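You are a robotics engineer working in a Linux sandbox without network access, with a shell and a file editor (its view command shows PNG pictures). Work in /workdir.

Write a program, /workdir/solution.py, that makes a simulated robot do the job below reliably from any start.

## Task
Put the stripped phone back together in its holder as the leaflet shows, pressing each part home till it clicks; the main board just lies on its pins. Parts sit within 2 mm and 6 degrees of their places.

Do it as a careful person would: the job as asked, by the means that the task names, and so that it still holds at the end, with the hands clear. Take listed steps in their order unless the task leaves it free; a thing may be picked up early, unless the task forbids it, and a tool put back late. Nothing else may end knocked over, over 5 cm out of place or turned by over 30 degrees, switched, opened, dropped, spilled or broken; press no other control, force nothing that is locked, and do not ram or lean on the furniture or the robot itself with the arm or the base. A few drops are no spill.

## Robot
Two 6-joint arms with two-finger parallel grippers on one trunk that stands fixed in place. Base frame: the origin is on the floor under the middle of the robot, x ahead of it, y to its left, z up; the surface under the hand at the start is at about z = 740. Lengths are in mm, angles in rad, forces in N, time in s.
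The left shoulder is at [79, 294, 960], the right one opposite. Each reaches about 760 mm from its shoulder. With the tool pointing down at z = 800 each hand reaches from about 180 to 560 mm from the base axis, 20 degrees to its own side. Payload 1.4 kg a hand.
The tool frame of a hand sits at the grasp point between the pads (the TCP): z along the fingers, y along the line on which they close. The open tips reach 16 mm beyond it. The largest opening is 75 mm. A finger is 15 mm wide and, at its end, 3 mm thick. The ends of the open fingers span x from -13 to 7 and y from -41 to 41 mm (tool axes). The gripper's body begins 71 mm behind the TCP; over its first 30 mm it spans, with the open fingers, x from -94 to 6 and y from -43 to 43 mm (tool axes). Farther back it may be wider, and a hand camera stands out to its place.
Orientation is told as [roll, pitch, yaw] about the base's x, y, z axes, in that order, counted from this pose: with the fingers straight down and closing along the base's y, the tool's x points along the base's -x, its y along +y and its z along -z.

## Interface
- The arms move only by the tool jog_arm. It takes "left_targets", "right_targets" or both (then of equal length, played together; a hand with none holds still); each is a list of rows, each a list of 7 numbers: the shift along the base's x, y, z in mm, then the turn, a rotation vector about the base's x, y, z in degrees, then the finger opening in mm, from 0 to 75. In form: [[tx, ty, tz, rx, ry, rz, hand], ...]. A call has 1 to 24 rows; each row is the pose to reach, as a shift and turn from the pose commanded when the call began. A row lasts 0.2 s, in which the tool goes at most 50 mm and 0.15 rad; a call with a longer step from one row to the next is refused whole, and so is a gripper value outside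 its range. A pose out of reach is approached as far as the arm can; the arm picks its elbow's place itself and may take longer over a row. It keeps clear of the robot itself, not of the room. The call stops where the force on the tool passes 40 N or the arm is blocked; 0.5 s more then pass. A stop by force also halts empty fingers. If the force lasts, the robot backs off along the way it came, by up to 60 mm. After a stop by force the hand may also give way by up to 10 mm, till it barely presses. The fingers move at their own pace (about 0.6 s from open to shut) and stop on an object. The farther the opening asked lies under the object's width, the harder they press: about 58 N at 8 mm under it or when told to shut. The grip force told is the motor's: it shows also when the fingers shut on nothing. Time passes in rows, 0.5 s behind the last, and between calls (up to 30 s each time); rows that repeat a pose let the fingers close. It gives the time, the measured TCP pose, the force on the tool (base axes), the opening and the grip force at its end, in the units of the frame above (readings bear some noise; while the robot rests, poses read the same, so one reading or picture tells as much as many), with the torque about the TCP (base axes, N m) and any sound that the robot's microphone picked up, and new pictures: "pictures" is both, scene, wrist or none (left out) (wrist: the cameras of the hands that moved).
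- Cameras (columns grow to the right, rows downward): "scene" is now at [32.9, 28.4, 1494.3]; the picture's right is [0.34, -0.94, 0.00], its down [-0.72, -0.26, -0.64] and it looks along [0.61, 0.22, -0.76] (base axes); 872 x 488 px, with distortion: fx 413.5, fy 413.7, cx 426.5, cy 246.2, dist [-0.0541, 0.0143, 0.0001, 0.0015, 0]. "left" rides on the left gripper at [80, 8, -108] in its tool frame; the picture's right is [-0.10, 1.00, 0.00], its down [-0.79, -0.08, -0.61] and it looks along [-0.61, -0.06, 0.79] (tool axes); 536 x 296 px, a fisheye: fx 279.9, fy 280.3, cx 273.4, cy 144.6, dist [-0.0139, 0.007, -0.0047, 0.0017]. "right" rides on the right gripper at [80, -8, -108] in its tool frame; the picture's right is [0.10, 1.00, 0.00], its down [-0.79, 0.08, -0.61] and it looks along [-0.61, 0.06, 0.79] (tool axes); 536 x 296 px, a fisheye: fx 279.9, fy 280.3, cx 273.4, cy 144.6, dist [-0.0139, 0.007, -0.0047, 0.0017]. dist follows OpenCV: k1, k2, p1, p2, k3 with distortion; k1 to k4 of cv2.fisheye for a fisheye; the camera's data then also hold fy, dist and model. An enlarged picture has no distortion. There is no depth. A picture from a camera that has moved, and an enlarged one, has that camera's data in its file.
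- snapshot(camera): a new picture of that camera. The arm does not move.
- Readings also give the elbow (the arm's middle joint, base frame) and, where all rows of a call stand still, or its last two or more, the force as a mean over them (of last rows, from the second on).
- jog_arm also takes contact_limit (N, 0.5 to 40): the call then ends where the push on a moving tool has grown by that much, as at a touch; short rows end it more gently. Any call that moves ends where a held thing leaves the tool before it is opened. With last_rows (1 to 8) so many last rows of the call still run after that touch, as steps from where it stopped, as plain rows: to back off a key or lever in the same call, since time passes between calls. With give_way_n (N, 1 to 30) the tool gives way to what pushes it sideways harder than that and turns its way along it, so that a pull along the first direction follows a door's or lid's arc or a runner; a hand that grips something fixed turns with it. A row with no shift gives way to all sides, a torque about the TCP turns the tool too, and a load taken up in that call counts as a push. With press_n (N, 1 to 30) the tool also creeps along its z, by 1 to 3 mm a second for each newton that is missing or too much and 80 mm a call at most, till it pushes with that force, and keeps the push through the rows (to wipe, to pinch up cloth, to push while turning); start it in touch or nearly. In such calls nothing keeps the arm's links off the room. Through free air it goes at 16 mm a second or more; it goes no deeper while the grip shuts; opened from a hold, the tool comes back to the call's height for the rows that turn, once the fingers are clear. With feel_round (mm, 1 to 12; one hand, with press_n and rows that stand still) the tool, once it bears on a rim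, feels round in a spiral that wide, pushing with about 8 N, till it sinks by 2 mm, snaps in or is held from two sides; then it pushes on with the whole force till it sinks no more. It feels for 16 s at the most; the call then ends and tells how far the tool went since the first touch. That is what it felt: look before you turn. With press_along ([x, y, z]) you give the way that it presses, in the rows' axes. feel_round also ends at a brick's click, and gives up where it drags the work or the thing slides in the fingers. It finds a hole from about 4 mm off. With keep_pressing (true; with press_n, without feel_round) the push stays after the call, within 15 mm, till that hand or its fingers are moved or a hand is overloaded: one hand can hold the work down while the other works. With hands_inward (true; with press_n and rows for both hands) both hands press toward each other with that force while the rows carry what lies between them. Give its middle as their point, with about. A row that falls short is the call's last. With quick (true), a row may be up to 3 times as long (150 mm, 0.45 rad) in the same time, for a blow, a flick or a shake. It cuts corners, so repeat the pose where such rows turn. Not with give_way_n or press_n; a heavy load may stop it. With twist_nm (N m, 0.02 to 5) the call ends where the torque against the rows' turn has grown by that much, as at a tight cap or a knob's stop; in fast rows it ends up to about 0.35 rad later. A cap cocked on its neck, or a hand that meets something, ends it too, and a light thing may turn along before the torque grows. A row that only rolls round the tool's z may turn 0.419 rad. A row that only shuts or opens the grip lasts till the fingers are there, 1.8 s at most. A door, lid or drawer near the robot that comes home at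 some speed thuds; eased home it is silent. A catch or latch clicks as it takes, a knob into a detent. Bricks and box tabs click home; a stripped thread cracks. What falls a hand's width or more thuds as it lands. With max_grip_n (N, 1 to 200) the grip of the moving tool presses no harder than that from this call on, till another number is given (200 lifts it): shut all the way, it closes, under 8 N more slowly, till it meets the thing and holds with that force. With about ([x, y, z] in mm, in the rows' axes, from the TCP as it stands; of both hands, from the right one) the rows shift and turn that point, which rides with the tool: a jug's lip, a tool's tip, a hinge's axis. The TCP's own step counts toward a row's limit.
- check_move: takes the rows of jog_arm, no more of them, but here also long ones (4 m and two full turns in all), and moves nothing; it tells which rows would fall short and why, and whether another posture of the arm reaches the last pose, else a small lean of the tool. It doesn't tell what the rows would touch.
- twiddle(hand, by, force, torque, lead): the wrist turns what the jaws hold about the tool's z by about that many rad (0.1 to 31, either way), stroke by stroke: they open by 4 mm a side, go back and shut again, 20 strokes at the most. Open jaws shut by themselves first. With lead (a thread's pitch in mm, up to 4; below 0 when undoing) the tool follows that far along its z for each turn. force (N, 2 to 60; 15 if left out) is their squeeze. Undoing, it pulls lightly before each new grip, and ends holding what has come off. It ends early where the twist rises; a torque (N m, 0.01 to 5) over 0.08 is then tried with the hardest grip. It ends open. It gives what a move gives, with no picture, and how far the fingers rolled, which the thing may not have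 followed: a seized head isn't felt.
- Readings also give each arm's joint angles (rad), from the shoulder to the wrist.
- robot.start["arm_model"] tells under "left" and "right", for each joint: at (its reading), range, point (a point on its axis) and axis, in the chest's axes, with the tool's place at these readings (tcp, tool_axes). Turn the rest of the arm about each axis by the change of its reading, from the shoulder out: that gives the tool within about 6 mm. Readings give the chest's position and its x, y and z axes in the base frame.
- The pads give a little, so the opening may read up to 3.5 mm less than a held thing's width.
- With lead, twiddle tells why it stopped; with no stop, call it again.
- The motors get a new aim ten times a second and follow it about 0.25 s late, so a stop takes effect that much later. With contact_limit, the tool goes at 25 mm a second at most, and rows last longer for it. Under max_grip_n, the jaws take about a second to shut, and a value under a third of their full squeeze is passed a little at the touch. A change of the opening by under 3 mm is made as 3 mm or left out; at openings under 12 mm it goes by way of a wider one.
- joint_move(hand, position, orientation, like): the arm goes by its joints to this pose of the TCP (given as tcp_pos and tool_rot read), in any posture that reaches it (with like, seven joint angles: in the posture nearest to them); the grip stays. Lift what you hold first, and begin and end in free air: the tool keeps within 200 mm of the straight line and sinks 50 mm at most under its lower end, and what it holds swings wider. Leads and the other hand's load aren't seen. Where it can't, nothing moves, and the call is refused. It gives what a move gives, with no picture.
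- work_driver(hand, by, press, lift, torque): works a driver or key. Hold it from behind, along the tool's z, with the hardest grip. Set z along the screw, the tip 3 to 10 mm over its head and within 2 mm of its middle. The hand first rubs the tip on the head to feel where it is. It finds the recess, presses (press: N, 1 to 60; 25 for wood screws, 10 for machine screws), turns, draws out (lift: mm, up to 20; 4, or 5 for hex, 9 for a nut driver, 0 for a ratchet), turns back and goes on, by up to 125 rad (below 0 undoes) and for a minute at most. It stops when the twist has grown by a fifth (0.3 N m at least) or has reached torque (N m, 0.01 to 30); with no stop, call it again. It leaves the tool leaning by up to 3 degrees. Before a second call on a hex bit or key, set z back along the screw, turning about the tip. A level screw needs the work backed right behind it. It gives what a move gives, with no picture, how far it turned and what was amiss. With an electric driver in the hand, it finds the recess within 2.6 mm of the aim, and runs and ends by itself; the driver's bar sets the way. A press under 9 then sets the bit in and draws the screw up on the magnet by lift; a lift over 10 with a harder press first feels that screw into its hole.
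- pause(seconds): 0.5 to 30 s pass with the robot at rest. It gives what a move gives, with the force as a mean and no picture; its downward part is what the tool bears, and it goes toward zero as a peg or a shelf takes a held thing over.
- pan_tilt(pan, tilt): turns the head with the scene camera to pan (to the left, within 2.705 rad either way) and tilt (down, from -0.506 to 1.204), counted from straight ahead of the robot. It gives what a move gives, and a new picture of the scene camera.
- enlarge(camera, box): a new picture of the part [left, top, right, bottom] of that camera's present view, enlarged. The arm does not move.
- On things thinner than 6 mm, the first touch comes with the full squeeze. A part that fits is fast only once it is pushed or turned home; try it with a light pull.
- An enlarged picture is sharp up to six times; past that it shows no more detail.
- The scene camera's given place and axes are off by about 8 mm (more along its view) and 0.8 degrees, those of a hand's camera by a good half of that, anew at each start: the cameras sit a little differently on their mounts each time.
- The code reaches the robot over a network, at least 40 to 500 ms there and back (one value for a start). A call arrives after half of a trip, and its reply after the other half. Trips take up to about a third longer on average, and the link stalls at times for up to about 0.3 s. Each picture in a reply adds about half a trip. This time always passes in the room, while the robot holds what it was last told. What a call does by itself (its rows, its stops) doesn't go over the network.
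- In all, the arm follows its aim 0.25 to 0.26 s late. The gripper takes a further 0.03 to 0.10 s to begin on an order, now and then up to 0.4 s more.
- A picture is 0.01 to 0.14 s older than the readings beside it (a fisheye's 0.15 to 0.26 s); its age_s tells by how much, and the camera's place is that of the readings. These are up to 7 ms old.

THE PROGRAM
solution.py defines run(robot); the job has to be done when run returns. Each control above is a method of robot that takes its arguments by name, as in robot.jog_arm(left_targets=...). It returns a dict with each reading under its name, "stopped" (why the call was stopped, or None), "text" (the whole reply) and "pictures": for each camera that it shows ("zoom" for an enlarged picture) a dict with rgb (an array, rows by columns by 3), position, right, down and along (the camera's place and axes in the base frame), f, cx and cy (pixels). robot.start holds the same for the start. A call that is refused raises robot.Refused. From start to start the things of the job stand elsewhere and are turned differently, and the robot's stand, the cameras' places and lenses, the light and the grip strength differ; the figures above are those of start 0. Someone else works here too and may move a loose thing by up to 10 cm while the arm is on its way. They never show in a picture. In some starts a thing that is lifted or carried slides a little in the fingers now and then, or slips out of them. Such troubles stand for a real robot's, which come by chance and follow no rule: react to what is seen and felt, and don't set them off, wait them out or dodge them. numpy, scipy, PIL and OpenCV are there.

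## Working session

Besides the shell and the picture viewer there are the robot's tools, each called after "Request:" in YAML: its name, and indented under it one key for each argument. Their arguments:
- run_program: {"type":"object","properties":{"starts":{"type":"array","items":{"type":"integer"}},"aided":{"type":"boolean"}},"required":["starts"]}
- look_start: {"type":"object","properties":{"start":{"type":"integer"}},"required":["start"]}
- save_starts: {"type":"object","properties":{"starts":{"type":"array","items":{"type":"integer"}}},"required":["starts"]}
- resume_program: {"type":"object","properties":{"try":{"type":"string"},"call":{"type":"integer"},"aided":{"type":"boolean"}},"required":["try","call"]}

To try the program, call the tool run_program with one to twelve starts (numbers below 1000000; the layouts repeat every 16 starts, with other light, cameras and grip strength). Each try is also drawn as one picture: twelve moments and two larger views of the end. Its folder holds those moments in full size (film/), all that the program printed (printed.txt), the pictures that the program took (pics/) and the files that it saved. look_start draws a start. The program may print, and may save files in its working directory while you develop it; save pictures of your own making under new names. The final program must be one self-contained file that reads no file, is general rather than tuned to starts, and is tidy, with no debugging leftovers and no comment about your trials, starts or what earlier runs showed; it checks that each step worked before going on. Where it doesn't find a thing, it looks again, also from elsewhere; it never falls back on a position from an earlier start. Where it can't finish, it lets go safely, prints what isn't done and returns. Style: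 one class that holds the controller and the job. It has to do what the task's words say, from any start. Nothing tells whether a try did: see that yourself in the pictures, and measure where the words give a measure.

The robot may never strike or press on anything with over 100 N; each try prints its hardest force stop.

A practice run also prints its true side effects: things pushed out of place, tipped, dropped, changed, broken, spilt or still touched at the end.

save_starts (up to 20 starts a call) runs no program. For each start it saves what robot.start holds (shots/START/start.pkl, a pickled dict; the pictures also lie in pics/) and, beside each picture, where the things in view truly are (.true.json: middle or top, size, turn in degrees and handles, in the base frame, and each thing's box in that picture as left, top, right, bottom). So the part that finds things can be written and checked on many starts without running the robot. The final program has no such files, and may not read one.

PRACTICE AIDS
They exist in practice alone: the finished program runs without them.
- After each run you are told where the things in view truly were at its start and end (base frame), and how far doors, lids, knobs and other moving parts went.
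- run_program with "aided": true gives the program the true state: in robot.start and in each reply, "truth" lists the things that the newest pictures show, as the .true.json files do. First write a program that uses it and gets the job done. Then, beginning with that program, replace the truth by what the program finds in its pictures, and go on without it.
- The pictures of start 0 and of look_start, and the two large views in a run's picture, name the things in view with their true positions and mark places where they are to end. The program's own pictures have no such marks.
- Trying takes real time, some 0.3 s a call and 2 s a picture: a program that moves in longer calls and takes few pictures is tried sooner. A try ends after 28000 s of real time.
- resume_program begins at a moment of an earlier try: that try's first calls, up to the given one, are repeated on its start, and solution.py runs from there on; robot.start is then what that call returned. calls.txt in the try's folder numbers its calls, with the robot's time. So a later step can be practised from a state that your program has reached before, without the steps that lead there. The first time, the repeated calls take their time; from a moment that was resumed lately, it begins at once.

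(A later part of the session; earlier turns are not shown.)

View /workdir/runs/002_start0/pics/001_zoom.png

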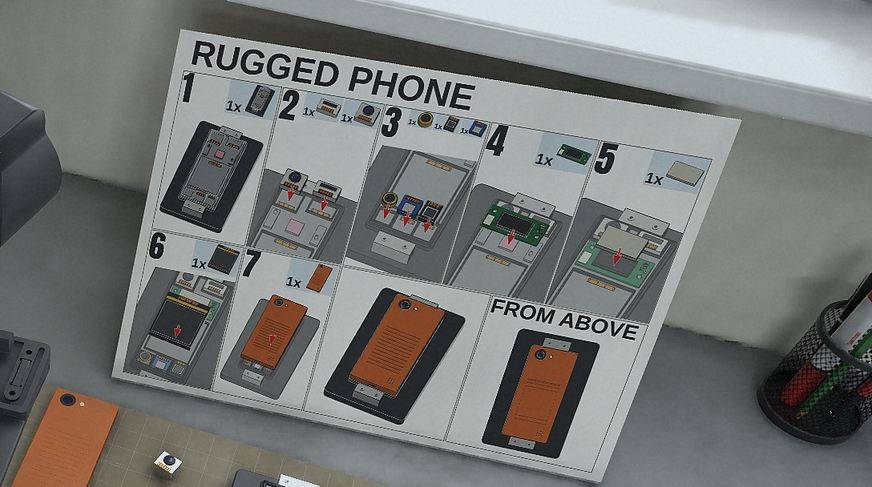

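View /workdir/runs/002_start0/pics/002_zoom.png

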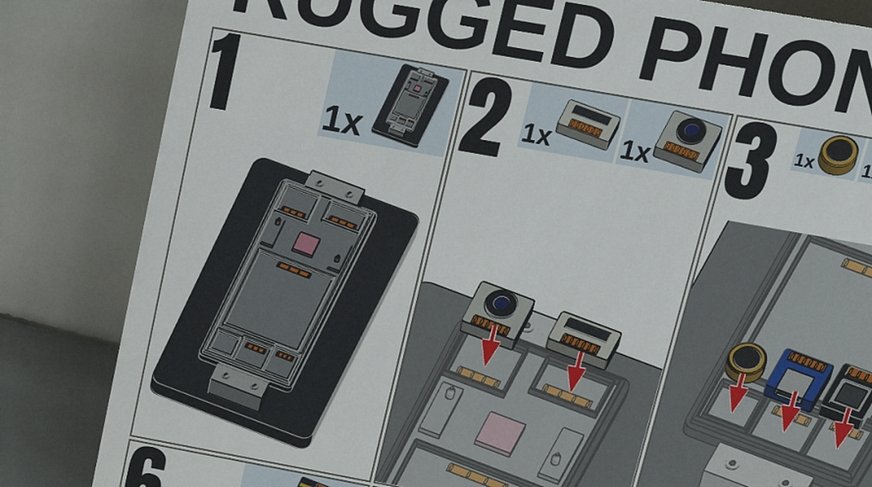

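View /workdir/runs/002_start0/pics/003_zoom.png

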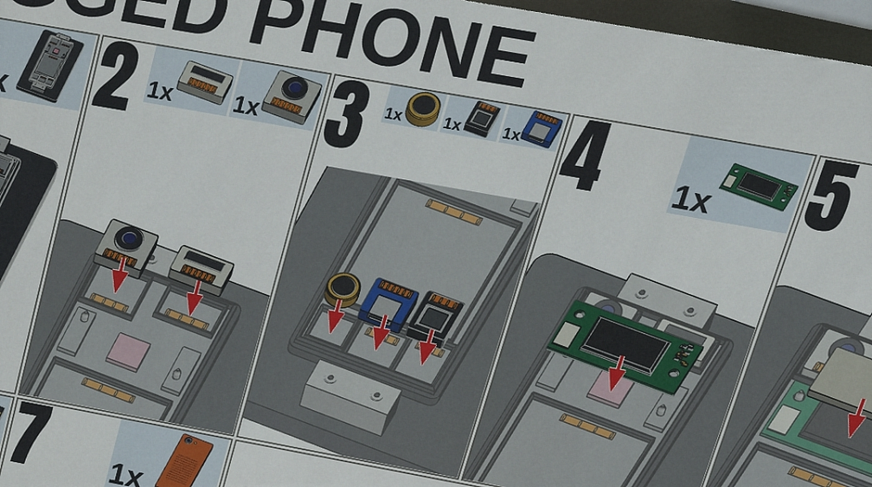

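View /workdir/runs/002_start0/pics/004_zoom.png

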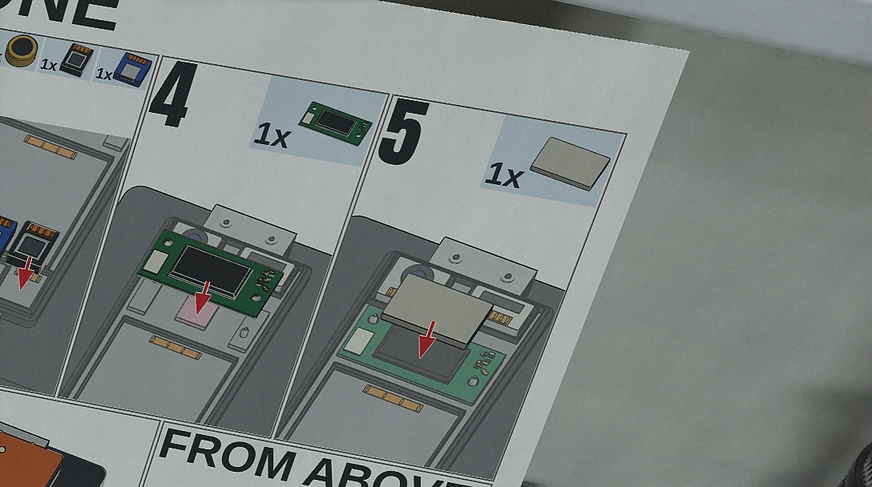

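View /workdir/runs/002_start0/pics/005_zoom.png

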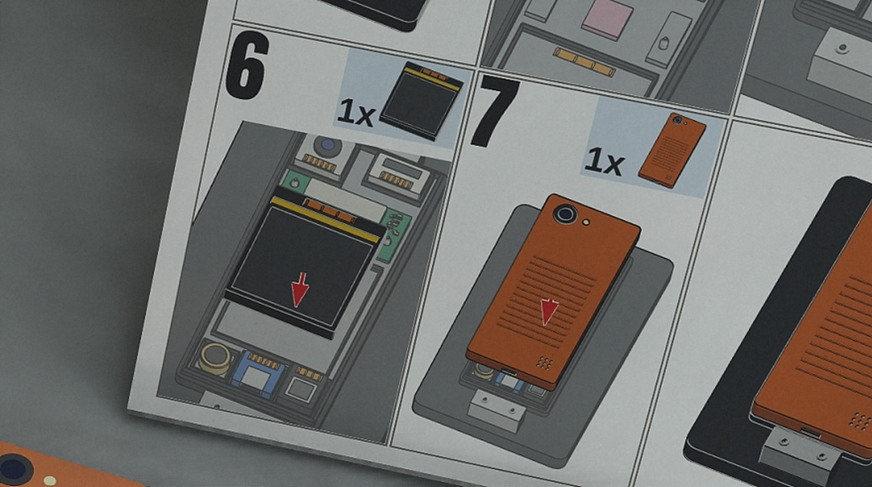

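View /workdir/runs/002_start0/pics/007_zoom.png

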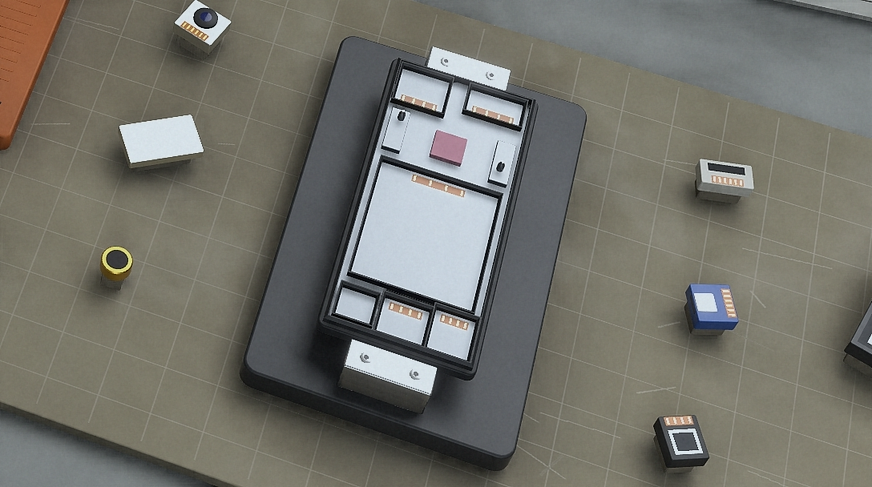

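View /workdir/runs/002_start0/pics/008_zoom.png

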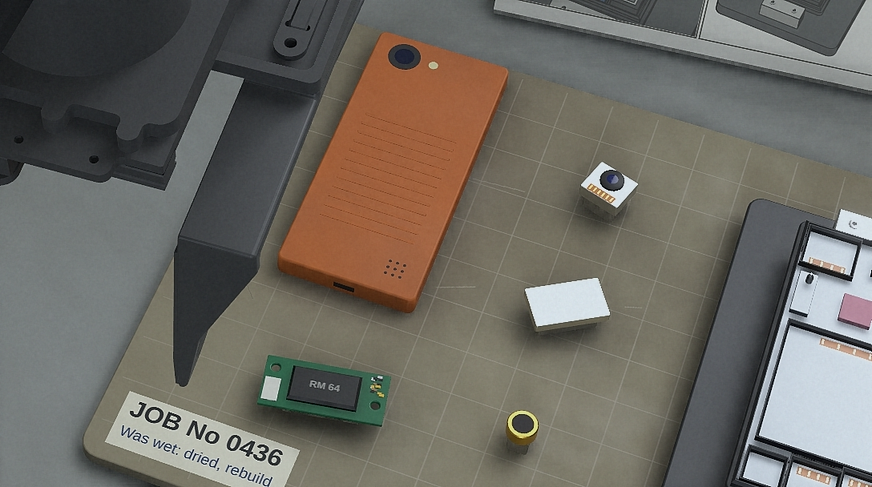

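View /workdir/runs/002_start0/pics/009_zoom.png

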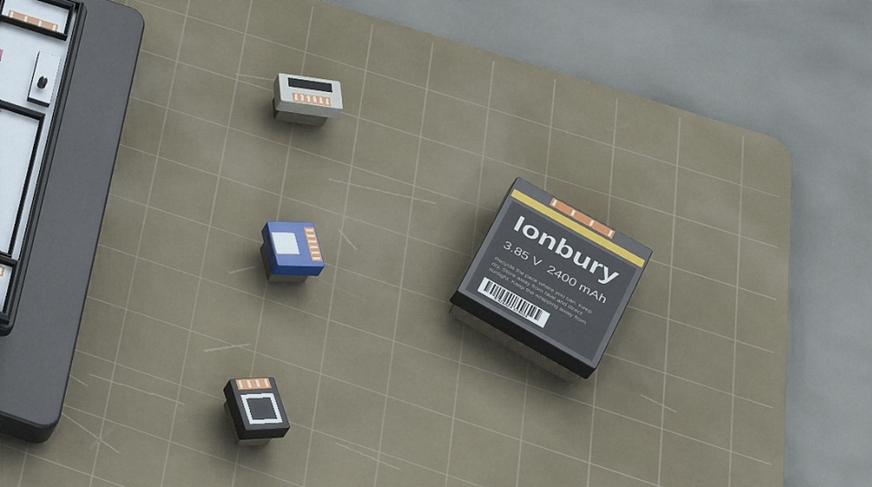

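View /workdir/runs/002_start0/film.png

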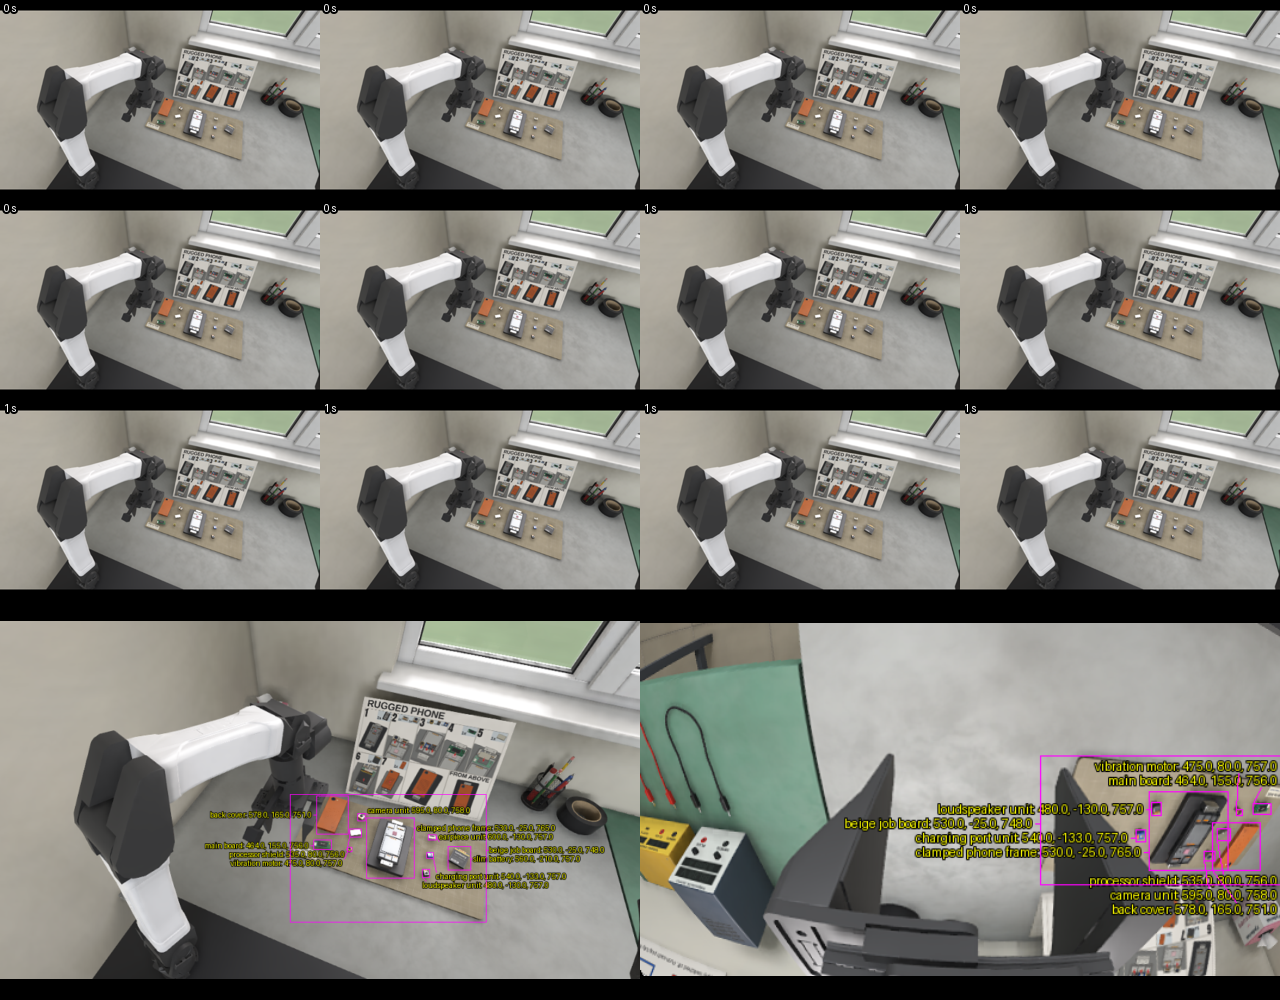

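```bash
cd /workdir; cat > t1.py <<'EOF'
import json,pickle,numpy as np
from PIL import Image
ims=[]
for s in range(16):
    d=pickle.load(open(f'shots/{s}/start.pkl','rb'))
    t={}
    for c in ['scene','left','right']:
        for th in json.load(open(f'shots/{s}/pics/000_{c}.true.json'))['things']: t[th['name']]=th
    print(s,d['left_tcp_pos'],d['right_tcp_pos'],d['head pan, tilt'],d['chest position'],d['pictures']['scene']['position'], d['pictures']['scene']['f'],d['pictures']['left']['f'],d['pictures']['right']['f'])
    for k,v in t.items(): print('   ',k,v['centre'],v['size'],v['yaw'],v['foot_top_z'])
    ims.append(d['pictures']['scene']['rgb'])
for k in range(4):
    a=ims[4*k:4*k+4]
    Image.fromarray(np.vstack([np.hstack(a[:2]),np.hstack(a[2:])])).save(f'pics/m{k}.png')
print(d.keys()); print({k:v for k,v in d['pictures']['left'].items() if k!='rgb'})
EOF
python3 t1.py
```

```text
0 [338.7, 200.4, 968.6] [280.2, -441.1, 1002.4] [0.344, 0.871] [0.0, 0.0, 960.0] [  32.9   28.4 1494.3] 413.5 279.9 279.9
    main board [464.0, 155.0, 756.0] [48.0, 22.0, 4.0] -80.0 [754.0, 758.0]
    processor shield [535.0, 80.0, 756.0] [30.0, 18.0, 4.0] -58.0 [754.0, 758.0]
    camera unit [595.0, 80.0, 758.0] [18.0, 16.0, 8.0] -108.0 [754.0, 762.0]
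    earpiece unit [600.0, -130.0, 757.0] [20.0, 11.0, 6.0] -78.0 [754.0, 760.0]
    charging port unit [540.0, -133.0, 757.0] [16.0, 15.0, 6.0] -160.0 [754.0, 760.0]
    loudspeaker unit [480.0, -130.0, 757.0] [14.0, 17.0, 6.0] -65.0 [754.0, 760.0]
    vibration motor [475.0, 80.0, 757.0] [12.0, 12.0, 6.0] -90.0 [754.0, 760.0]
    slim battery [560.0, -210.0, 757.0] [44.0, 52.0, 7.0] -106.0 [754.0, 761.0]
    back cover [578.0, 165.0, 751.0] [58.0, 128.0, 10.0] -90.0 [746.0, 756.0]
    clamped phone frame [530.0, -25.0, 765.0] [100.0, 164.0, 38.0] -90.0 [746.0, 784.0]
    beige job board [530.0, -25.0, 748.0] [520.0, 240.0, 17.0] -90.0 [740.0, 757.0]
1 [296.8, 152.9, 968.6] [275.6, -439.9, 966.3] [0.421, 0.887] [0.0, -0.1, 960.0] [  29.7   33.9 1493. ] 324.3 279.9 279.9
    main board [464.0, 155.0, 756.0] [48.0, 22.0, 4.0] -80.0 [754.0, 758.0]
    processor shield [535.0, 80.0, 756.0] [30.0, 18.0, 4.0] -58.0 [754.0, 758.0]
    camera unit [595.0, 80.0, 758.0] [18.0, 16.0, 8.0] -108.0 [754.0, 762.0]
    earpiece unit [600.0, -130.0, 757.0] [20.0, 11.0, 6.0] -78.0 [754.0, 760.0]
    charging port unit [540.0, -133.0, 757.0] [16.0, 15.0, 6.0] -160.0 [754.0, 760.0]
    loudspeaker unit [480.0, -130.0, 757.0] [14.0, 17.0, 6.0] -65.0 [754.0, 760.0]
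    vibration motor [475.0, 80.0, 757.0] [12.0, 12.0, 6.0] -90.0 [754.0, 760.0]
    slim battery [560.0, -210.0, 757.0] [44.0, 52.0, 7.0] -106.0 [754.0, 761.0]
    back cover [578.0, 165.0, 751.0] [58.0, 128.0, 10.0] -90.0 [746.0, 756.0]
    clamped phone frame [530.0, -25.0, 765.0] [100.0, 164.0, 38.0] -90.0 [746.0, 784.0]
    beige job board [530.0, -25.0, 748.0] [520.0, 240.0, 17.0] -90.0 [740.0, 757.0]
2 [277.4, 184.9, 1017.4] [278.5, -442.3, 966.0] [0.29, 1.121] [-0.0, -0.0, 960.0] [  17.5   18.9 1475.4] 329.8 279.9 279.9
    main board [464.0, 155.0, 756.0] [48.0, 22.0, 4.0] -80.0 [754.0, 758.0]
    processor shield [535.0, 80.0, 756.0] [30.0, 18.0, 4.0] -58.0 [754.0, 758.0]
    camera unit [595.0, 80.0, 758.0] [18.0, 16.0, 8.0] -108.0 [754.0, 762.0]
    earpiece unit [600.0, -130.0, 757.0] [20.0, 11.0, 6.0] -78.0 [754.0, 760.0]
    charging port unit [540.0, -133.0, 757.0] [16.0, 15.0, 6.0] -160.0 [754.0, 760.0]
    loudspeaker unit [480.0, -130.0, 757.0] [14.0, 17.0, 6.0] -65.0 [754.0, 760.0]
    vibration motor [475.0, 80.0, 757.0] [12.0, 12.0, 6.0] -90.0 [754.0, 760.0]
    slim battery [560.0, -210.0, 757.0] [44.0, 52.0, 7.0] -106.0 [754.0, 761.0]
    back cover [578.0, 165.0, 751.0] [58.0, 128.0, 10.0] -90.0 [746.0, 756.0]
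    clamped phone frame [530.0, -25.0, 765.0] [100.0, 164.0, 38.0] -90.0 [746.0, 784.0]
    beige job board [530.0, -25.0, 748.0] [520.0, 240.0, 17.0] -90.0 [740.0, 757.0]
3 [295.6, 153.9, 990.4] [273.5, -439.6, 964.7] [-0.077, 0.974] [-0.0, -0.1, 959.8] [  30.9   -5.9 1486. ] 333.2 279.9 279.9
    main board [464.0, 155.0, 756.0] [48.0, 22.0, 4.0] -80.0 [754.0, 758.0]
    processor shield [535.0, 80.0, 756.0] [30.0, 18.0, 4.0] -58.0 [754.0, 758.0]
    camera unit [595.0, 80.0, 758.0] [18.0, 16.0, 8.0] -108.0 [754.0, 762.0]
    earpiece unit [600.0, -130.0, 757.0] [20.0, 11.0, 6.0] -78.0 [754.0, 760.0]
    charging port unit [540.0, -133.0, 757.0] [16.0, 15.0, 6.0] -160.0 [754.0, 760.0]
    loudspeaker unit [480.0, -130.0, 757.0] [14.0, 17.0, 6.0] -65.0 [754.0, 760.0]
    vibration motor [475.0, 80.0, 757.0] [12.0, 12.0, 6.0] -90.0 [754.0, 760.0]
    slim battery [560.0, -210.0, 757.0] [44.0, 52.0, 7.0] -106.0 [754.0, 761.0]
    back cover [578.0, 165.0, 751.0] [58.0, 128.0, 10.0] -90.0 [746.0, 756.0]
    clamped phone frame [530.0, -25.0, 765.0] [100.0, 164.0, 38.0] -90.0 [746.0, 784.0]
    beige job board [530.0, -25.0, 748.0] [520.0, 240.0, 17.0] -90.0 [740.0, 757.0]
4 [290.7, 162.8, 989.7] [276.1, -438.7, 965.0] [-0.047, 0.979] [-0.2, -0.1, 960.1] [  30.7   -3.6 1485.5] 435.1 279.9 279.9
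    main board [464.0, 155.0, 756.0] [48.0, 22.0, 4.0] -80.0 [754.0, 758.0]
    processor shield [535.0, 80.0, 756.0] [30.0, 18.0, 4.0] -58.0 [754.0, 758.0]
    camera unit [595.0, 80.0, 758.0] [18.0, 16.0, 8.0] -108.0 [754.0, 762.0]
    earpiece unit [600.0, -130.0, 757.0] [20.0, 11.0, 6.0] -78.0 [754.0, 760.0]
    charging port unit [540.0, -133.0, 757.0] [16.0, 15.0, 6.0] -160.0 [754.0, 760.0]
    loudspeaker unit [480.0, -130.0, 757.0] [14.0, 17.0, 6.0] -65.0 [754.0, 760.0]
    vibration motor [475.0, 80.0, 757.0] [12.0, 12.0, 6.0] -90.0 [754.0, 760.0]
    slim battery [560.0, -210.0, 757.0] [44.0, 52.0, 7.0] -106.0 [754.0, 761.0]
    back cover [578.0, 165.0, 751.0] [58.0, 128.0, 10.0] -90.0 [746.0, 756.0]
    clamped phone frame [530.0, -25.0, 765.0] [100.0, 164.0, 38.0] -90.0 [746.0, 784.0]
    beige job board [530.0, -25.0, 748.0] [520.0, 240.0, 17.0] -90.0 [740.0, 757.0]
5 [279.3, 182.7, 1015.9] [276.6, -440.7, 967.0] [-0.143, 1.002] [-0.0, 0.0, 960.0] [  28.5  -10.7 1483.9] 347.4 279.9 279.9
    main board [464.0, 155.0, 756.0] [48.0, 22.0, 4.0] -80.0 [754.0, 758.0]
    processor shield [535.0, 80.0, 756.0] [30.0, 18.0, 4.0] -58.0 [754.0, 758.0]
    camera unit [595.0, 80.0, 758.0] [18.0, 16.0, 8.0] -108.0 [754.0, 762.0]
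    earpiece unit [600.0, -130.0, 757.0] [20.0, 11.0, 6.0] -78.0 [754.0, 760.0]
    charging port unit [540.0, -133.0, 757.0] [16.0, 15.0, 6.0] -160.0 [754.0, 760.0]
    loudspeaker unit [480.0, -130.0, 757.0] [14.0, 17.0, 6.0] -65.0 [754.0, 760.0]
    vibration motor [475.0, 80.0, 757.0] [12.0, 12.0, 6.0] -90.0 [754.0, 760.0]
    slim battery [560.0, -210.0, 757.0] [44.0, 52.0, 7.0] -106.0 [754.0, 761.0]
    back cover [578.0, 165.0, 751.0] [58.0, 128.0, 10.0] -90.0 [746.0, 756.0]
    clamped phone frame [530.0, -25.0, 765.0] [100.0, 164.0, 38.0] -90.0 [746.0, 784.0]
    beige job board [530.0, -25.0, 748.0] [520.0, 240.0, 17.0] -90.0 [740.0, 757.0]
6 [346.8, 185.3, 969.3] [278.9, -441.2, 1017.0] [0.312, 0.937] [-0.1, -0.1, 960.2] [  29.8   24.6 1488.8] 316.7 279.9 279.9
    main board [464.0, 155.0, 756.0] [48.0, 22.0, 4.0] -80.0 [754.0, 758.0]
    processor shield [535.0, 80.0, 756.0] [30.0, 18.0, 4.0] -58.0 [754.0, 758.0]
    camera unit [595.0, 80.0, 758.0] [18.0, 16.0, 8.0] -108.0 [754.0, 762.0]
    earpiece unit [600.0, -130.0, 757.0] [20.0, 11.0, 6.0] -78.0 [754.0, 760.0]
    charging port unit [540.0, -133.0, 757.0] [16.0, 15.0, 6.0] -160.0 [754.0, 760.0]
    loudspeaker unit [480.0, -130.0, 757.0] [14.0, 17.0, 6.0] -65.0 [754.0, 760.0]
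    vibration motor [475.0, 80.0, 757.0] [12.0, 12.0, 6.0] -90.0 [754.0, 760.0]
    slim battery [560.0, -210.0, 757.0] [44.0, 52.0, 7.0] -106.0 [754.0, 761.0]
    back cover [578.0, 165.0, 751.0] [58.0, 128.0, 10.0] -90.0 [746.0, 756.0]
    clamped phone frame [530.0, -25.0, 765.0] [100.0, 164.0, 38.0] -90.0 [746.0, 784.0]
    beige job board [530.0, -25.0, 748.0] [520.0, 240.0, 17.0] -90.0 [740.0, 757.0]
7 [295.1, 155.6, 968.1] [278.6, -441.6, 1015.1] [0.408, 0.986] [-0.2, 0.0, 960.0] [  24.    30.2 1484.9] 324.2 279.9 279.9
    main board [464.0, 155.0, 756.0] [48.0, 22.0, 4.0] -80.0 [754.0, 758.0]
    processor shield [535.0, 80.0, 756.0] [30.0, 18.0, 4.0] -58.0 [754.0, 758.0]
    camera unit [595.0, 80.0, 758.0] [18.0, 16.0, 8.0] -108.0 [754.0, 762.0]
    earpiece unit [600.0, -130.0, 757.0] [20.0, 11.0, 6.0] -78.0 [754.0, 760.0]
    charging port unit [540.0, -133.0, 757.0] [16.0, 15.0, 6.0] -160.0 [754.0, 760.0]
    loudspeaker unit [480.0, -130.0, 757.0] [14.0, 17.0, 6.0] -65.0 [754.0, 760.0]
    vibration motor [475.0, 80.0, 757.0] [12.0, 12.0, 6.0] -90.0 [754.0, 760.0]
    slim battery [560.0, -210.0, 757.0] [44.0, 52.0, 7.0] -106.0 [754.0, 761.0]
    back cover [578.0, 165.0, 751.0] [58.0, 128.0, 10.0] -90.0 [746.0, 756.0]
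    clamped phone frame [530.0, -25.0, 765.0] [100.0, 164.0, 38.0] -90.0 [746.0, 784.0]
    beige job board [530.0, -25.0, 748.0] [520.0, 240.0, 17.0] -90.0 [740.0, 757.0]
8 [326.1, 226.3, 968.1] [277.7, -441.2, 965.5] [-0.099, 0.995] [0.0, -0.2, 959.9] [  37.5   -8.3 1471.6] 359.9 279.9 279.9
    main board [464.0, 155.0, 756.0] [48.0, 22.0, 4.0] -80.0 [754.0, 758.0]
    processor shield [535.0, 80.0, 756.0] [30.0, 18.0, 4.0] -58.0 [754.0, 758.0]
    camera unit [595.0, 80.0, 758.0] [18.0, 16.0, 8.0] -108.0 [754.0, 762.0]
    earpiece unit [600.0, -130.0, 757.0] [20.0, 11.0, 6.0] -78.0 [754.0, 760.0]
    charging port unit [540.0, -133.0, 757.0] [16.0, 15.0, 6.0] -160.0 [754.0, 760.0]
    loudspeaker unit [480.0, -130.0, 757.0] [14.0, 17.0, 6.0] -65.0 [754.0, 760.0]
    vibration motor [475.0, 80.0, 757.0] [12.0, 12.0, 6.0] -90.0 [754.0, 760.0]
    slim battery [560.0, -210.0, 757.0] [44.0, 52.0, 7.0] -106.0 [754.0, 761.0]
    back cover [566.0, 185.0, 751.0] [58.0, 128.0, 10.0] 12.0 [746.0, 756.0]
    clamped phone frame [530.0, -25.0, 765.0] [100.0, 164.0, 38.0] -90.0 [746.0, 784.0]
    beige job board [530.0, -25.0, 748.0] [520.0, 240.0, 17.0] -90.0 [740.0, 757.0]
9 [297.1, 150.4, 999.9] [280.2, -439.9, 1010.8] [0.271, 1.051] [0.0, 0.1, 959.8] [  22.9   19.1 1480.2] 408.9 279.9 279.9
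    main board [464.0, 155.0, 756.0] [48.0, 22.0, 4.0] -80.0 [754.0, 758.0]
    processor shield [535.0, 80.0, 756.0] [30.0, 18.0, 4.0] -58.0 [754.0, 758.0]
    camera unit [595.0, 80.0, 758.0] [18.0, 16.0, 8.0] -108.0 [754.0, 762.0]
    earpiece unit [600.0, -130.0, 757.0] [20.0, 11.0, 6.0] -78.0 [754.0, 760.0]
    charging port unit [540.0, -133.0, 757.0] [16.0, 15.0, 6.0] -160.0 [754.0, 760.0]
    loudspeaker unit [480.0, -130.0, 757.0] [14.0, 17.0, 6.0] -65.0 [754.0, 760.0]
    vibration motor [475.0, 80.0, 757.0] [12.0, 12.0, 6.0] -90.0 [754.0, 760.0]
    slim battery [560.0, -210.0, 757.0] [44.0, 52.0, 7.0] -106.0 [754.0, 761.0]
    back cover [578.0, 165.0, 751.0] [58.0, 128.0, 10.0] -90.0 [746.0, 756.0]
    clamped phone frame [530.0, -25.0, 765.0] [100.0, 164.0, 38.0] -90.0 [746.0, 784.0]
    beige job board [530.0, -25.0, 748.0] [520.0, 240.0, 17.0] -90.0 [740.0, 757.0]
10 [300.5, 144.2, 967.7] [277.5, -440.1, 965.8] [0.255, 0.86] [0.0, 0.2, 960.1] [  35.7   21.3 1495.2] 369.2 279.9 279.9
    main board [464.0, 155.0, 756.0] [48.0, 22.0, 4.0] -80.0 [754.0, 758.0]
    processor shield [535.0, 80.0, 756.0] [30.0, 18.0, 4.0] -58.0 [754.0, 758.0]
    camera unit [595.0, 80.0, 758.0] [18.0, 16.0, 8.0] -108.0 [754.0, 762.0]
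    earpiece unit [600.0, -130.0, 757.0] [20.0, 11.0, 6.0] -78.0 [754.0, 760.0]
    charging port unit [540.0, -133.0, 757.0] [16.0, 15.0, 6.0] -160.0 [754.0, 760.0]
    loudspeaker unit [480.0, -130.0, 757.0] [14.0, 17.0, 6.0] -65.0 [754.0, 760.0]
    vibration motor [475.0, 80.0, 757.0] [12.0, 12.0, 6.0] -90.0 [754.0, 760.0]
    slim battery [560.0, -210.0, 757.0] [44.0, 52.0, 7.0] -106.0 [754.0, 761.0]
    back cover [583.0, 187.0, 751.0] [58.0, 128.0, 10.0] -56.0 [746.0, 756.0]
    clamped phone frame [530.0, -25.0, 765.0] [100.0, 164.0, 38.0] -90.0 [746.0, 784.0]
    beige job board [530.0, -25.0, 748.0] [520.0, 240.0, 17.0] -90.0 [740.0, 757.0]
11 [342.6, 198.8, 968.6] [280.1, -443.0, 1008.4] [-0.007, 0.965] [-0.0, 0.1, 960.1] [ 3.1800e+01 -5.0000e-01  1.4867e+03] 431.8 279.9 279.9
    main board [464.0, 155.0, 756.0] [48.0, 22.0, 4.0] -80.0 [754.0, 758.0]
    processor shield [535.0, 80.0, 756.0] [30.0, 18.0, 4.0] -58.0 [754.0, 758.0]
    camera unit [595.0, 80.0, 758.0] [18.0, 16.0, 8.0] -108.0 [754.0, 762.0]
    earpiece unit [600.0, -130.0, 757.0] [20.0, 11.0, 6.0] -78.0 [754.0, 760.0]
    charging port unit [540.0, -133.0, 757.0] [16.0, 15.0, 6.0] -160.0 [754.0, 760.0]
    loudspeaker unit [480.0, -130.0, 757.0] [14.0, 17.0, 6.0] -65.0 [754.0, 760.0]
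    vibration motor [475.0, 80.0, 757.0] [12.0, 12.0, 6.0] -90.0 [754.0, 760.0]
    slim battery [560.0, -210.0, 757.0] [44.0, 52.0, 7.0] -106.0 [754.0, 761.0]
    back cover [578.0, 165.0, 751.0] [58.0, 128.0, 10.0] -90.0 [746.0, 756.0]
    clamped phone frame [530.0, -25.0, 765.0] [100.0, 164.0, 38.0] -90.0 [746.0, 784.0]
    beige job board [530.0, -25.0, 748.0] [520.0, 240.0, 17.0] -90.0 [740.0, 757.0]
12 [301.7, 136.9, 969.9] [275.4, -439.4, 987.3] [-0.166, 1.002] [-0.0, 0.0, 960.0] [  28.2  -12.3 1483.8] 430.6 279.9 279.9
    main board [464.0, 155.0, 756.0] [48.0, 22.0, 4.0] -80.0 [754.0, 758.0]
    processor shield [535.0, 80.0, 756.0] [30.0, 18.0, 4.0] -58.0 [754.0, 758.0]
    camera unit [595.0, 80.0, 758.0] [18.0, 16.0, 8.0] -108.0 [754.0, 762.0]
    earpiece unit [600.0, -130.0, 757.0] [20.0, 11.0, 6.0] -78.0 [754.0, 760.0]
    charging port unit [540.0, -133.0, 757.0] [16.0, 15.0, 6.0] -160.0 [754.0, 760.0]
    loudspeaker unit [480.0, -130.0, 757.0] [14.0, 17.0, 6.0] -65.0 [754.0, 760.0]
    vibration motor [475.0, 80.0, 757.0] [12.0, 12.0, 6.0] -90.0 [754.0, 760.0]
    slim battery [560.0, -210.0, 757.0] [44.0, 52.0, 7.0] -106.0 [754.0, 761.0]
    back cover [578.0, 165.0, 751.0] [58.0, 128.0, 10.0] -90.0 [746.0, 756.0]
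    clamped phone frame [530.0, -25.0, 765.0] [100.0, 164.0, 38.0] -90.0 [746.0, 784.0]
    beige job board [530.0, -25.0, 748.0] [520.0, 240.0, 17.0] -90.0 [740.0, 757.0]
13 [326.8, 224.3, 967.8] [276.9, -440.9, 965.6] [-0.192, 0.993] [-0.2, 0.1, 960.0] [  28.4  -14.4 1484.5] 374.5 279.9 279.9
    main board [464.0, 155.0, 756.0] [48.0, 22.0, 4.0] -80.0 [754.0, 758.0]
    processor shield [535.0, 80.0, 756.0] [30.0, 18.0, 4.0] -58.0 [754.0, 758.0]
    camera unit [595.0, 80.0, 758.0] [18.0, 16.0, 8.0] -108.0 [754.0, 762.0]
    earpiece unit [600.0, -130.0, 757.0] [20.0, 11.0, 6.0] -78.0 [754.0, 760.0]
    charging port unit [540.0, -133.0, 757.0] [16.0, 15.0, 6.0] -160.0 [754.0, 760.0]
    loudspeaker unit [480.0, -130.0, 757.0] [14.0, 17.0, 6.0] -65.0 [754.0, 760.0]
    vibration motor [475.0, 80.0, 757.0] [12.0, 12.0, 6.0] -90.0 [754.0, 760.0]
    slim battery [560.0, -210.0, 757.0] [44.0, 52.0, 7.0] -106.0 [754.0, 761.0]
    back cover [572.0, 181.0, 751.0] [58.0, 128.0, 10.0] 83.0 [746.0, 756.0]
    clamped phone frame [530.0, -25.0, 765.0] [100.0, 164.0, 38.0] -90.0 [746.0, 784.0]
    beige job board [530.0, -25.0, 748.0] [520.0, 240.0, 17.0] -90.0 [740.0, 757.0]
14 [301.9, 136.7, 968.5] [261.7, -457.8, 1002.2] [0.278, 0.998] [-0.0, -0.2, 960.0] [  26.6   20.6 1484.1] 312.7 279.9 279.9
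    main board [464.0, 105.0, 756.0] [48.0, 22.0, 4.0] -80.0 [754.0, 758.0]
    processor shield [535.0, 30.0, 756.0] [30.0, 18.0, 4.0] -58.0 [754.0, 758.0]
    camera unit [595.0, 30.0, 758.0] [18.0, 16.0, 8.0] -108.0 [754.0, 762.0]
    earpiece unit [600.0, -180.0, 757.0] [20.0, 11.0, 6.0] -78.0 [754.0, 760.0]
    charging port unit [540.0, -183.0, 757.0] [16.0, 15.0, 6.0] -160.0 [754.0, 760.0]
    loudspeaker unit [480.0, -180.0, 757.0] [14.0, 17.0, 6.0] -65.0 [754.0, 760.0]
    vibration motor [475.0, 30.0, 757.0] [12.0, 12.0, 6.0] -90.0 [754.0, 760.0]
    slim battery [560.0, -260.0, 757.0] [44.0, 52.0, 7.0] -106.0 [754.0, 761.0]
    back cover [547.0, 130.0, 751.0] [58.0, 128.0, 10.0] -13.0 [746.0, 756.0]
    clamped phone frame [530.0, -75.0, 765.0] [100.0, 164.0, 38.0] -90.0 [746.0, 784.0]
    beige job board [530.0, -75.0, 748.0] [520.0, 240.0, 17.0] -90.0 [740.0, 757.0]
15 [291.3, 162.3, 1024.1] [277.5, -440.4, 966.0] [-0.084, 0.977] [-0.1, 0.0, 960.0] [  30.7   -6.4 1485.7] 344.6 279.9 279.9
    main board [464.0, 155.0, 756.0] [48.0, 22.0, 4.0] -80.0 [754.0, 758.0]
    processor shield [535.0, 80.0, 756.0] [30.0, 18.0, 4.0] -58.0 [754.0, 758.0]
    camera unit [595.0, 80.0, 758.0] [18.0, 16.0, 8.0] -108.0 [754.0, 762.0]
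    earpiece unit [600.0, -130.0, 757.0] [20.0, 11.0, 6.0] -78.0 [754.0, 760.0]
    charging port unit [540.0, -133.0, 757.0] [16.0, 15.0, 6.0] -160.0 [754.0, 760.0]
    loudspeaker unit [480.0, -130.0, 757.0] [14.0, 17.0, 6.0] -65.0 [754.0, 760.0]
    vibration motor [475.0, 80.0, 757.0] [12.0, 12.0, 6.0] -90.0 [754.0, 760.0]
    slim battery [560.0, -210.0, 757.0] [44.0, 52.0, 7.0] -106.0 [754.0, 761.0]
    back cover [560.0, 176.0, 751.0] [58.0, 128.0, 10.0] -90.0 [746.0, 756.0]
    clamped phone frame [530.0, -25.0, 765.0] [100.0, 164.0, 38.0] -90.0 [746.0, 784.0]
    beige job board [530.0, -25.0, 748.0] [520.0, 240.0, 17.0] -90.0 [740.0, 757.0]
dict_keys(['stopped', 'text', 'time', 'left_tcp_pos', 'left_tool_rot', 'left_contact_force', 'left_torque', 'left_opening', 'left_gripper_force', 'left_joint angles', 'left_elbow', 'right_tcp_pos', 'right_tool_rot', 'right_contact_force', 'right_torque', 'right_opening', 'right_gripper_force', 'right_joint angles', 'right_elbow', 'chest position', 'chest axes', 'head pan, tilt', 'pictures', 'arm_model'])
{'position': array([ 210.9,  172.4, 1132. ]), 'right': array([ 0.1045,  0.9944, -0.0163]), 'down': array([ 0.7895, -0.0729,  0.6093]), 'along': array([ 0.6047, -0.0765, -0.7927]), 'f': 279.9, 'cx': 273.4, 'cy': 144.6, 'fy': 280.3, 'dist': array([-0.0139,  0.007 , -0.0047,  0.0017]), 'model': 'fisheye', 'age_s': 0.2}
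```

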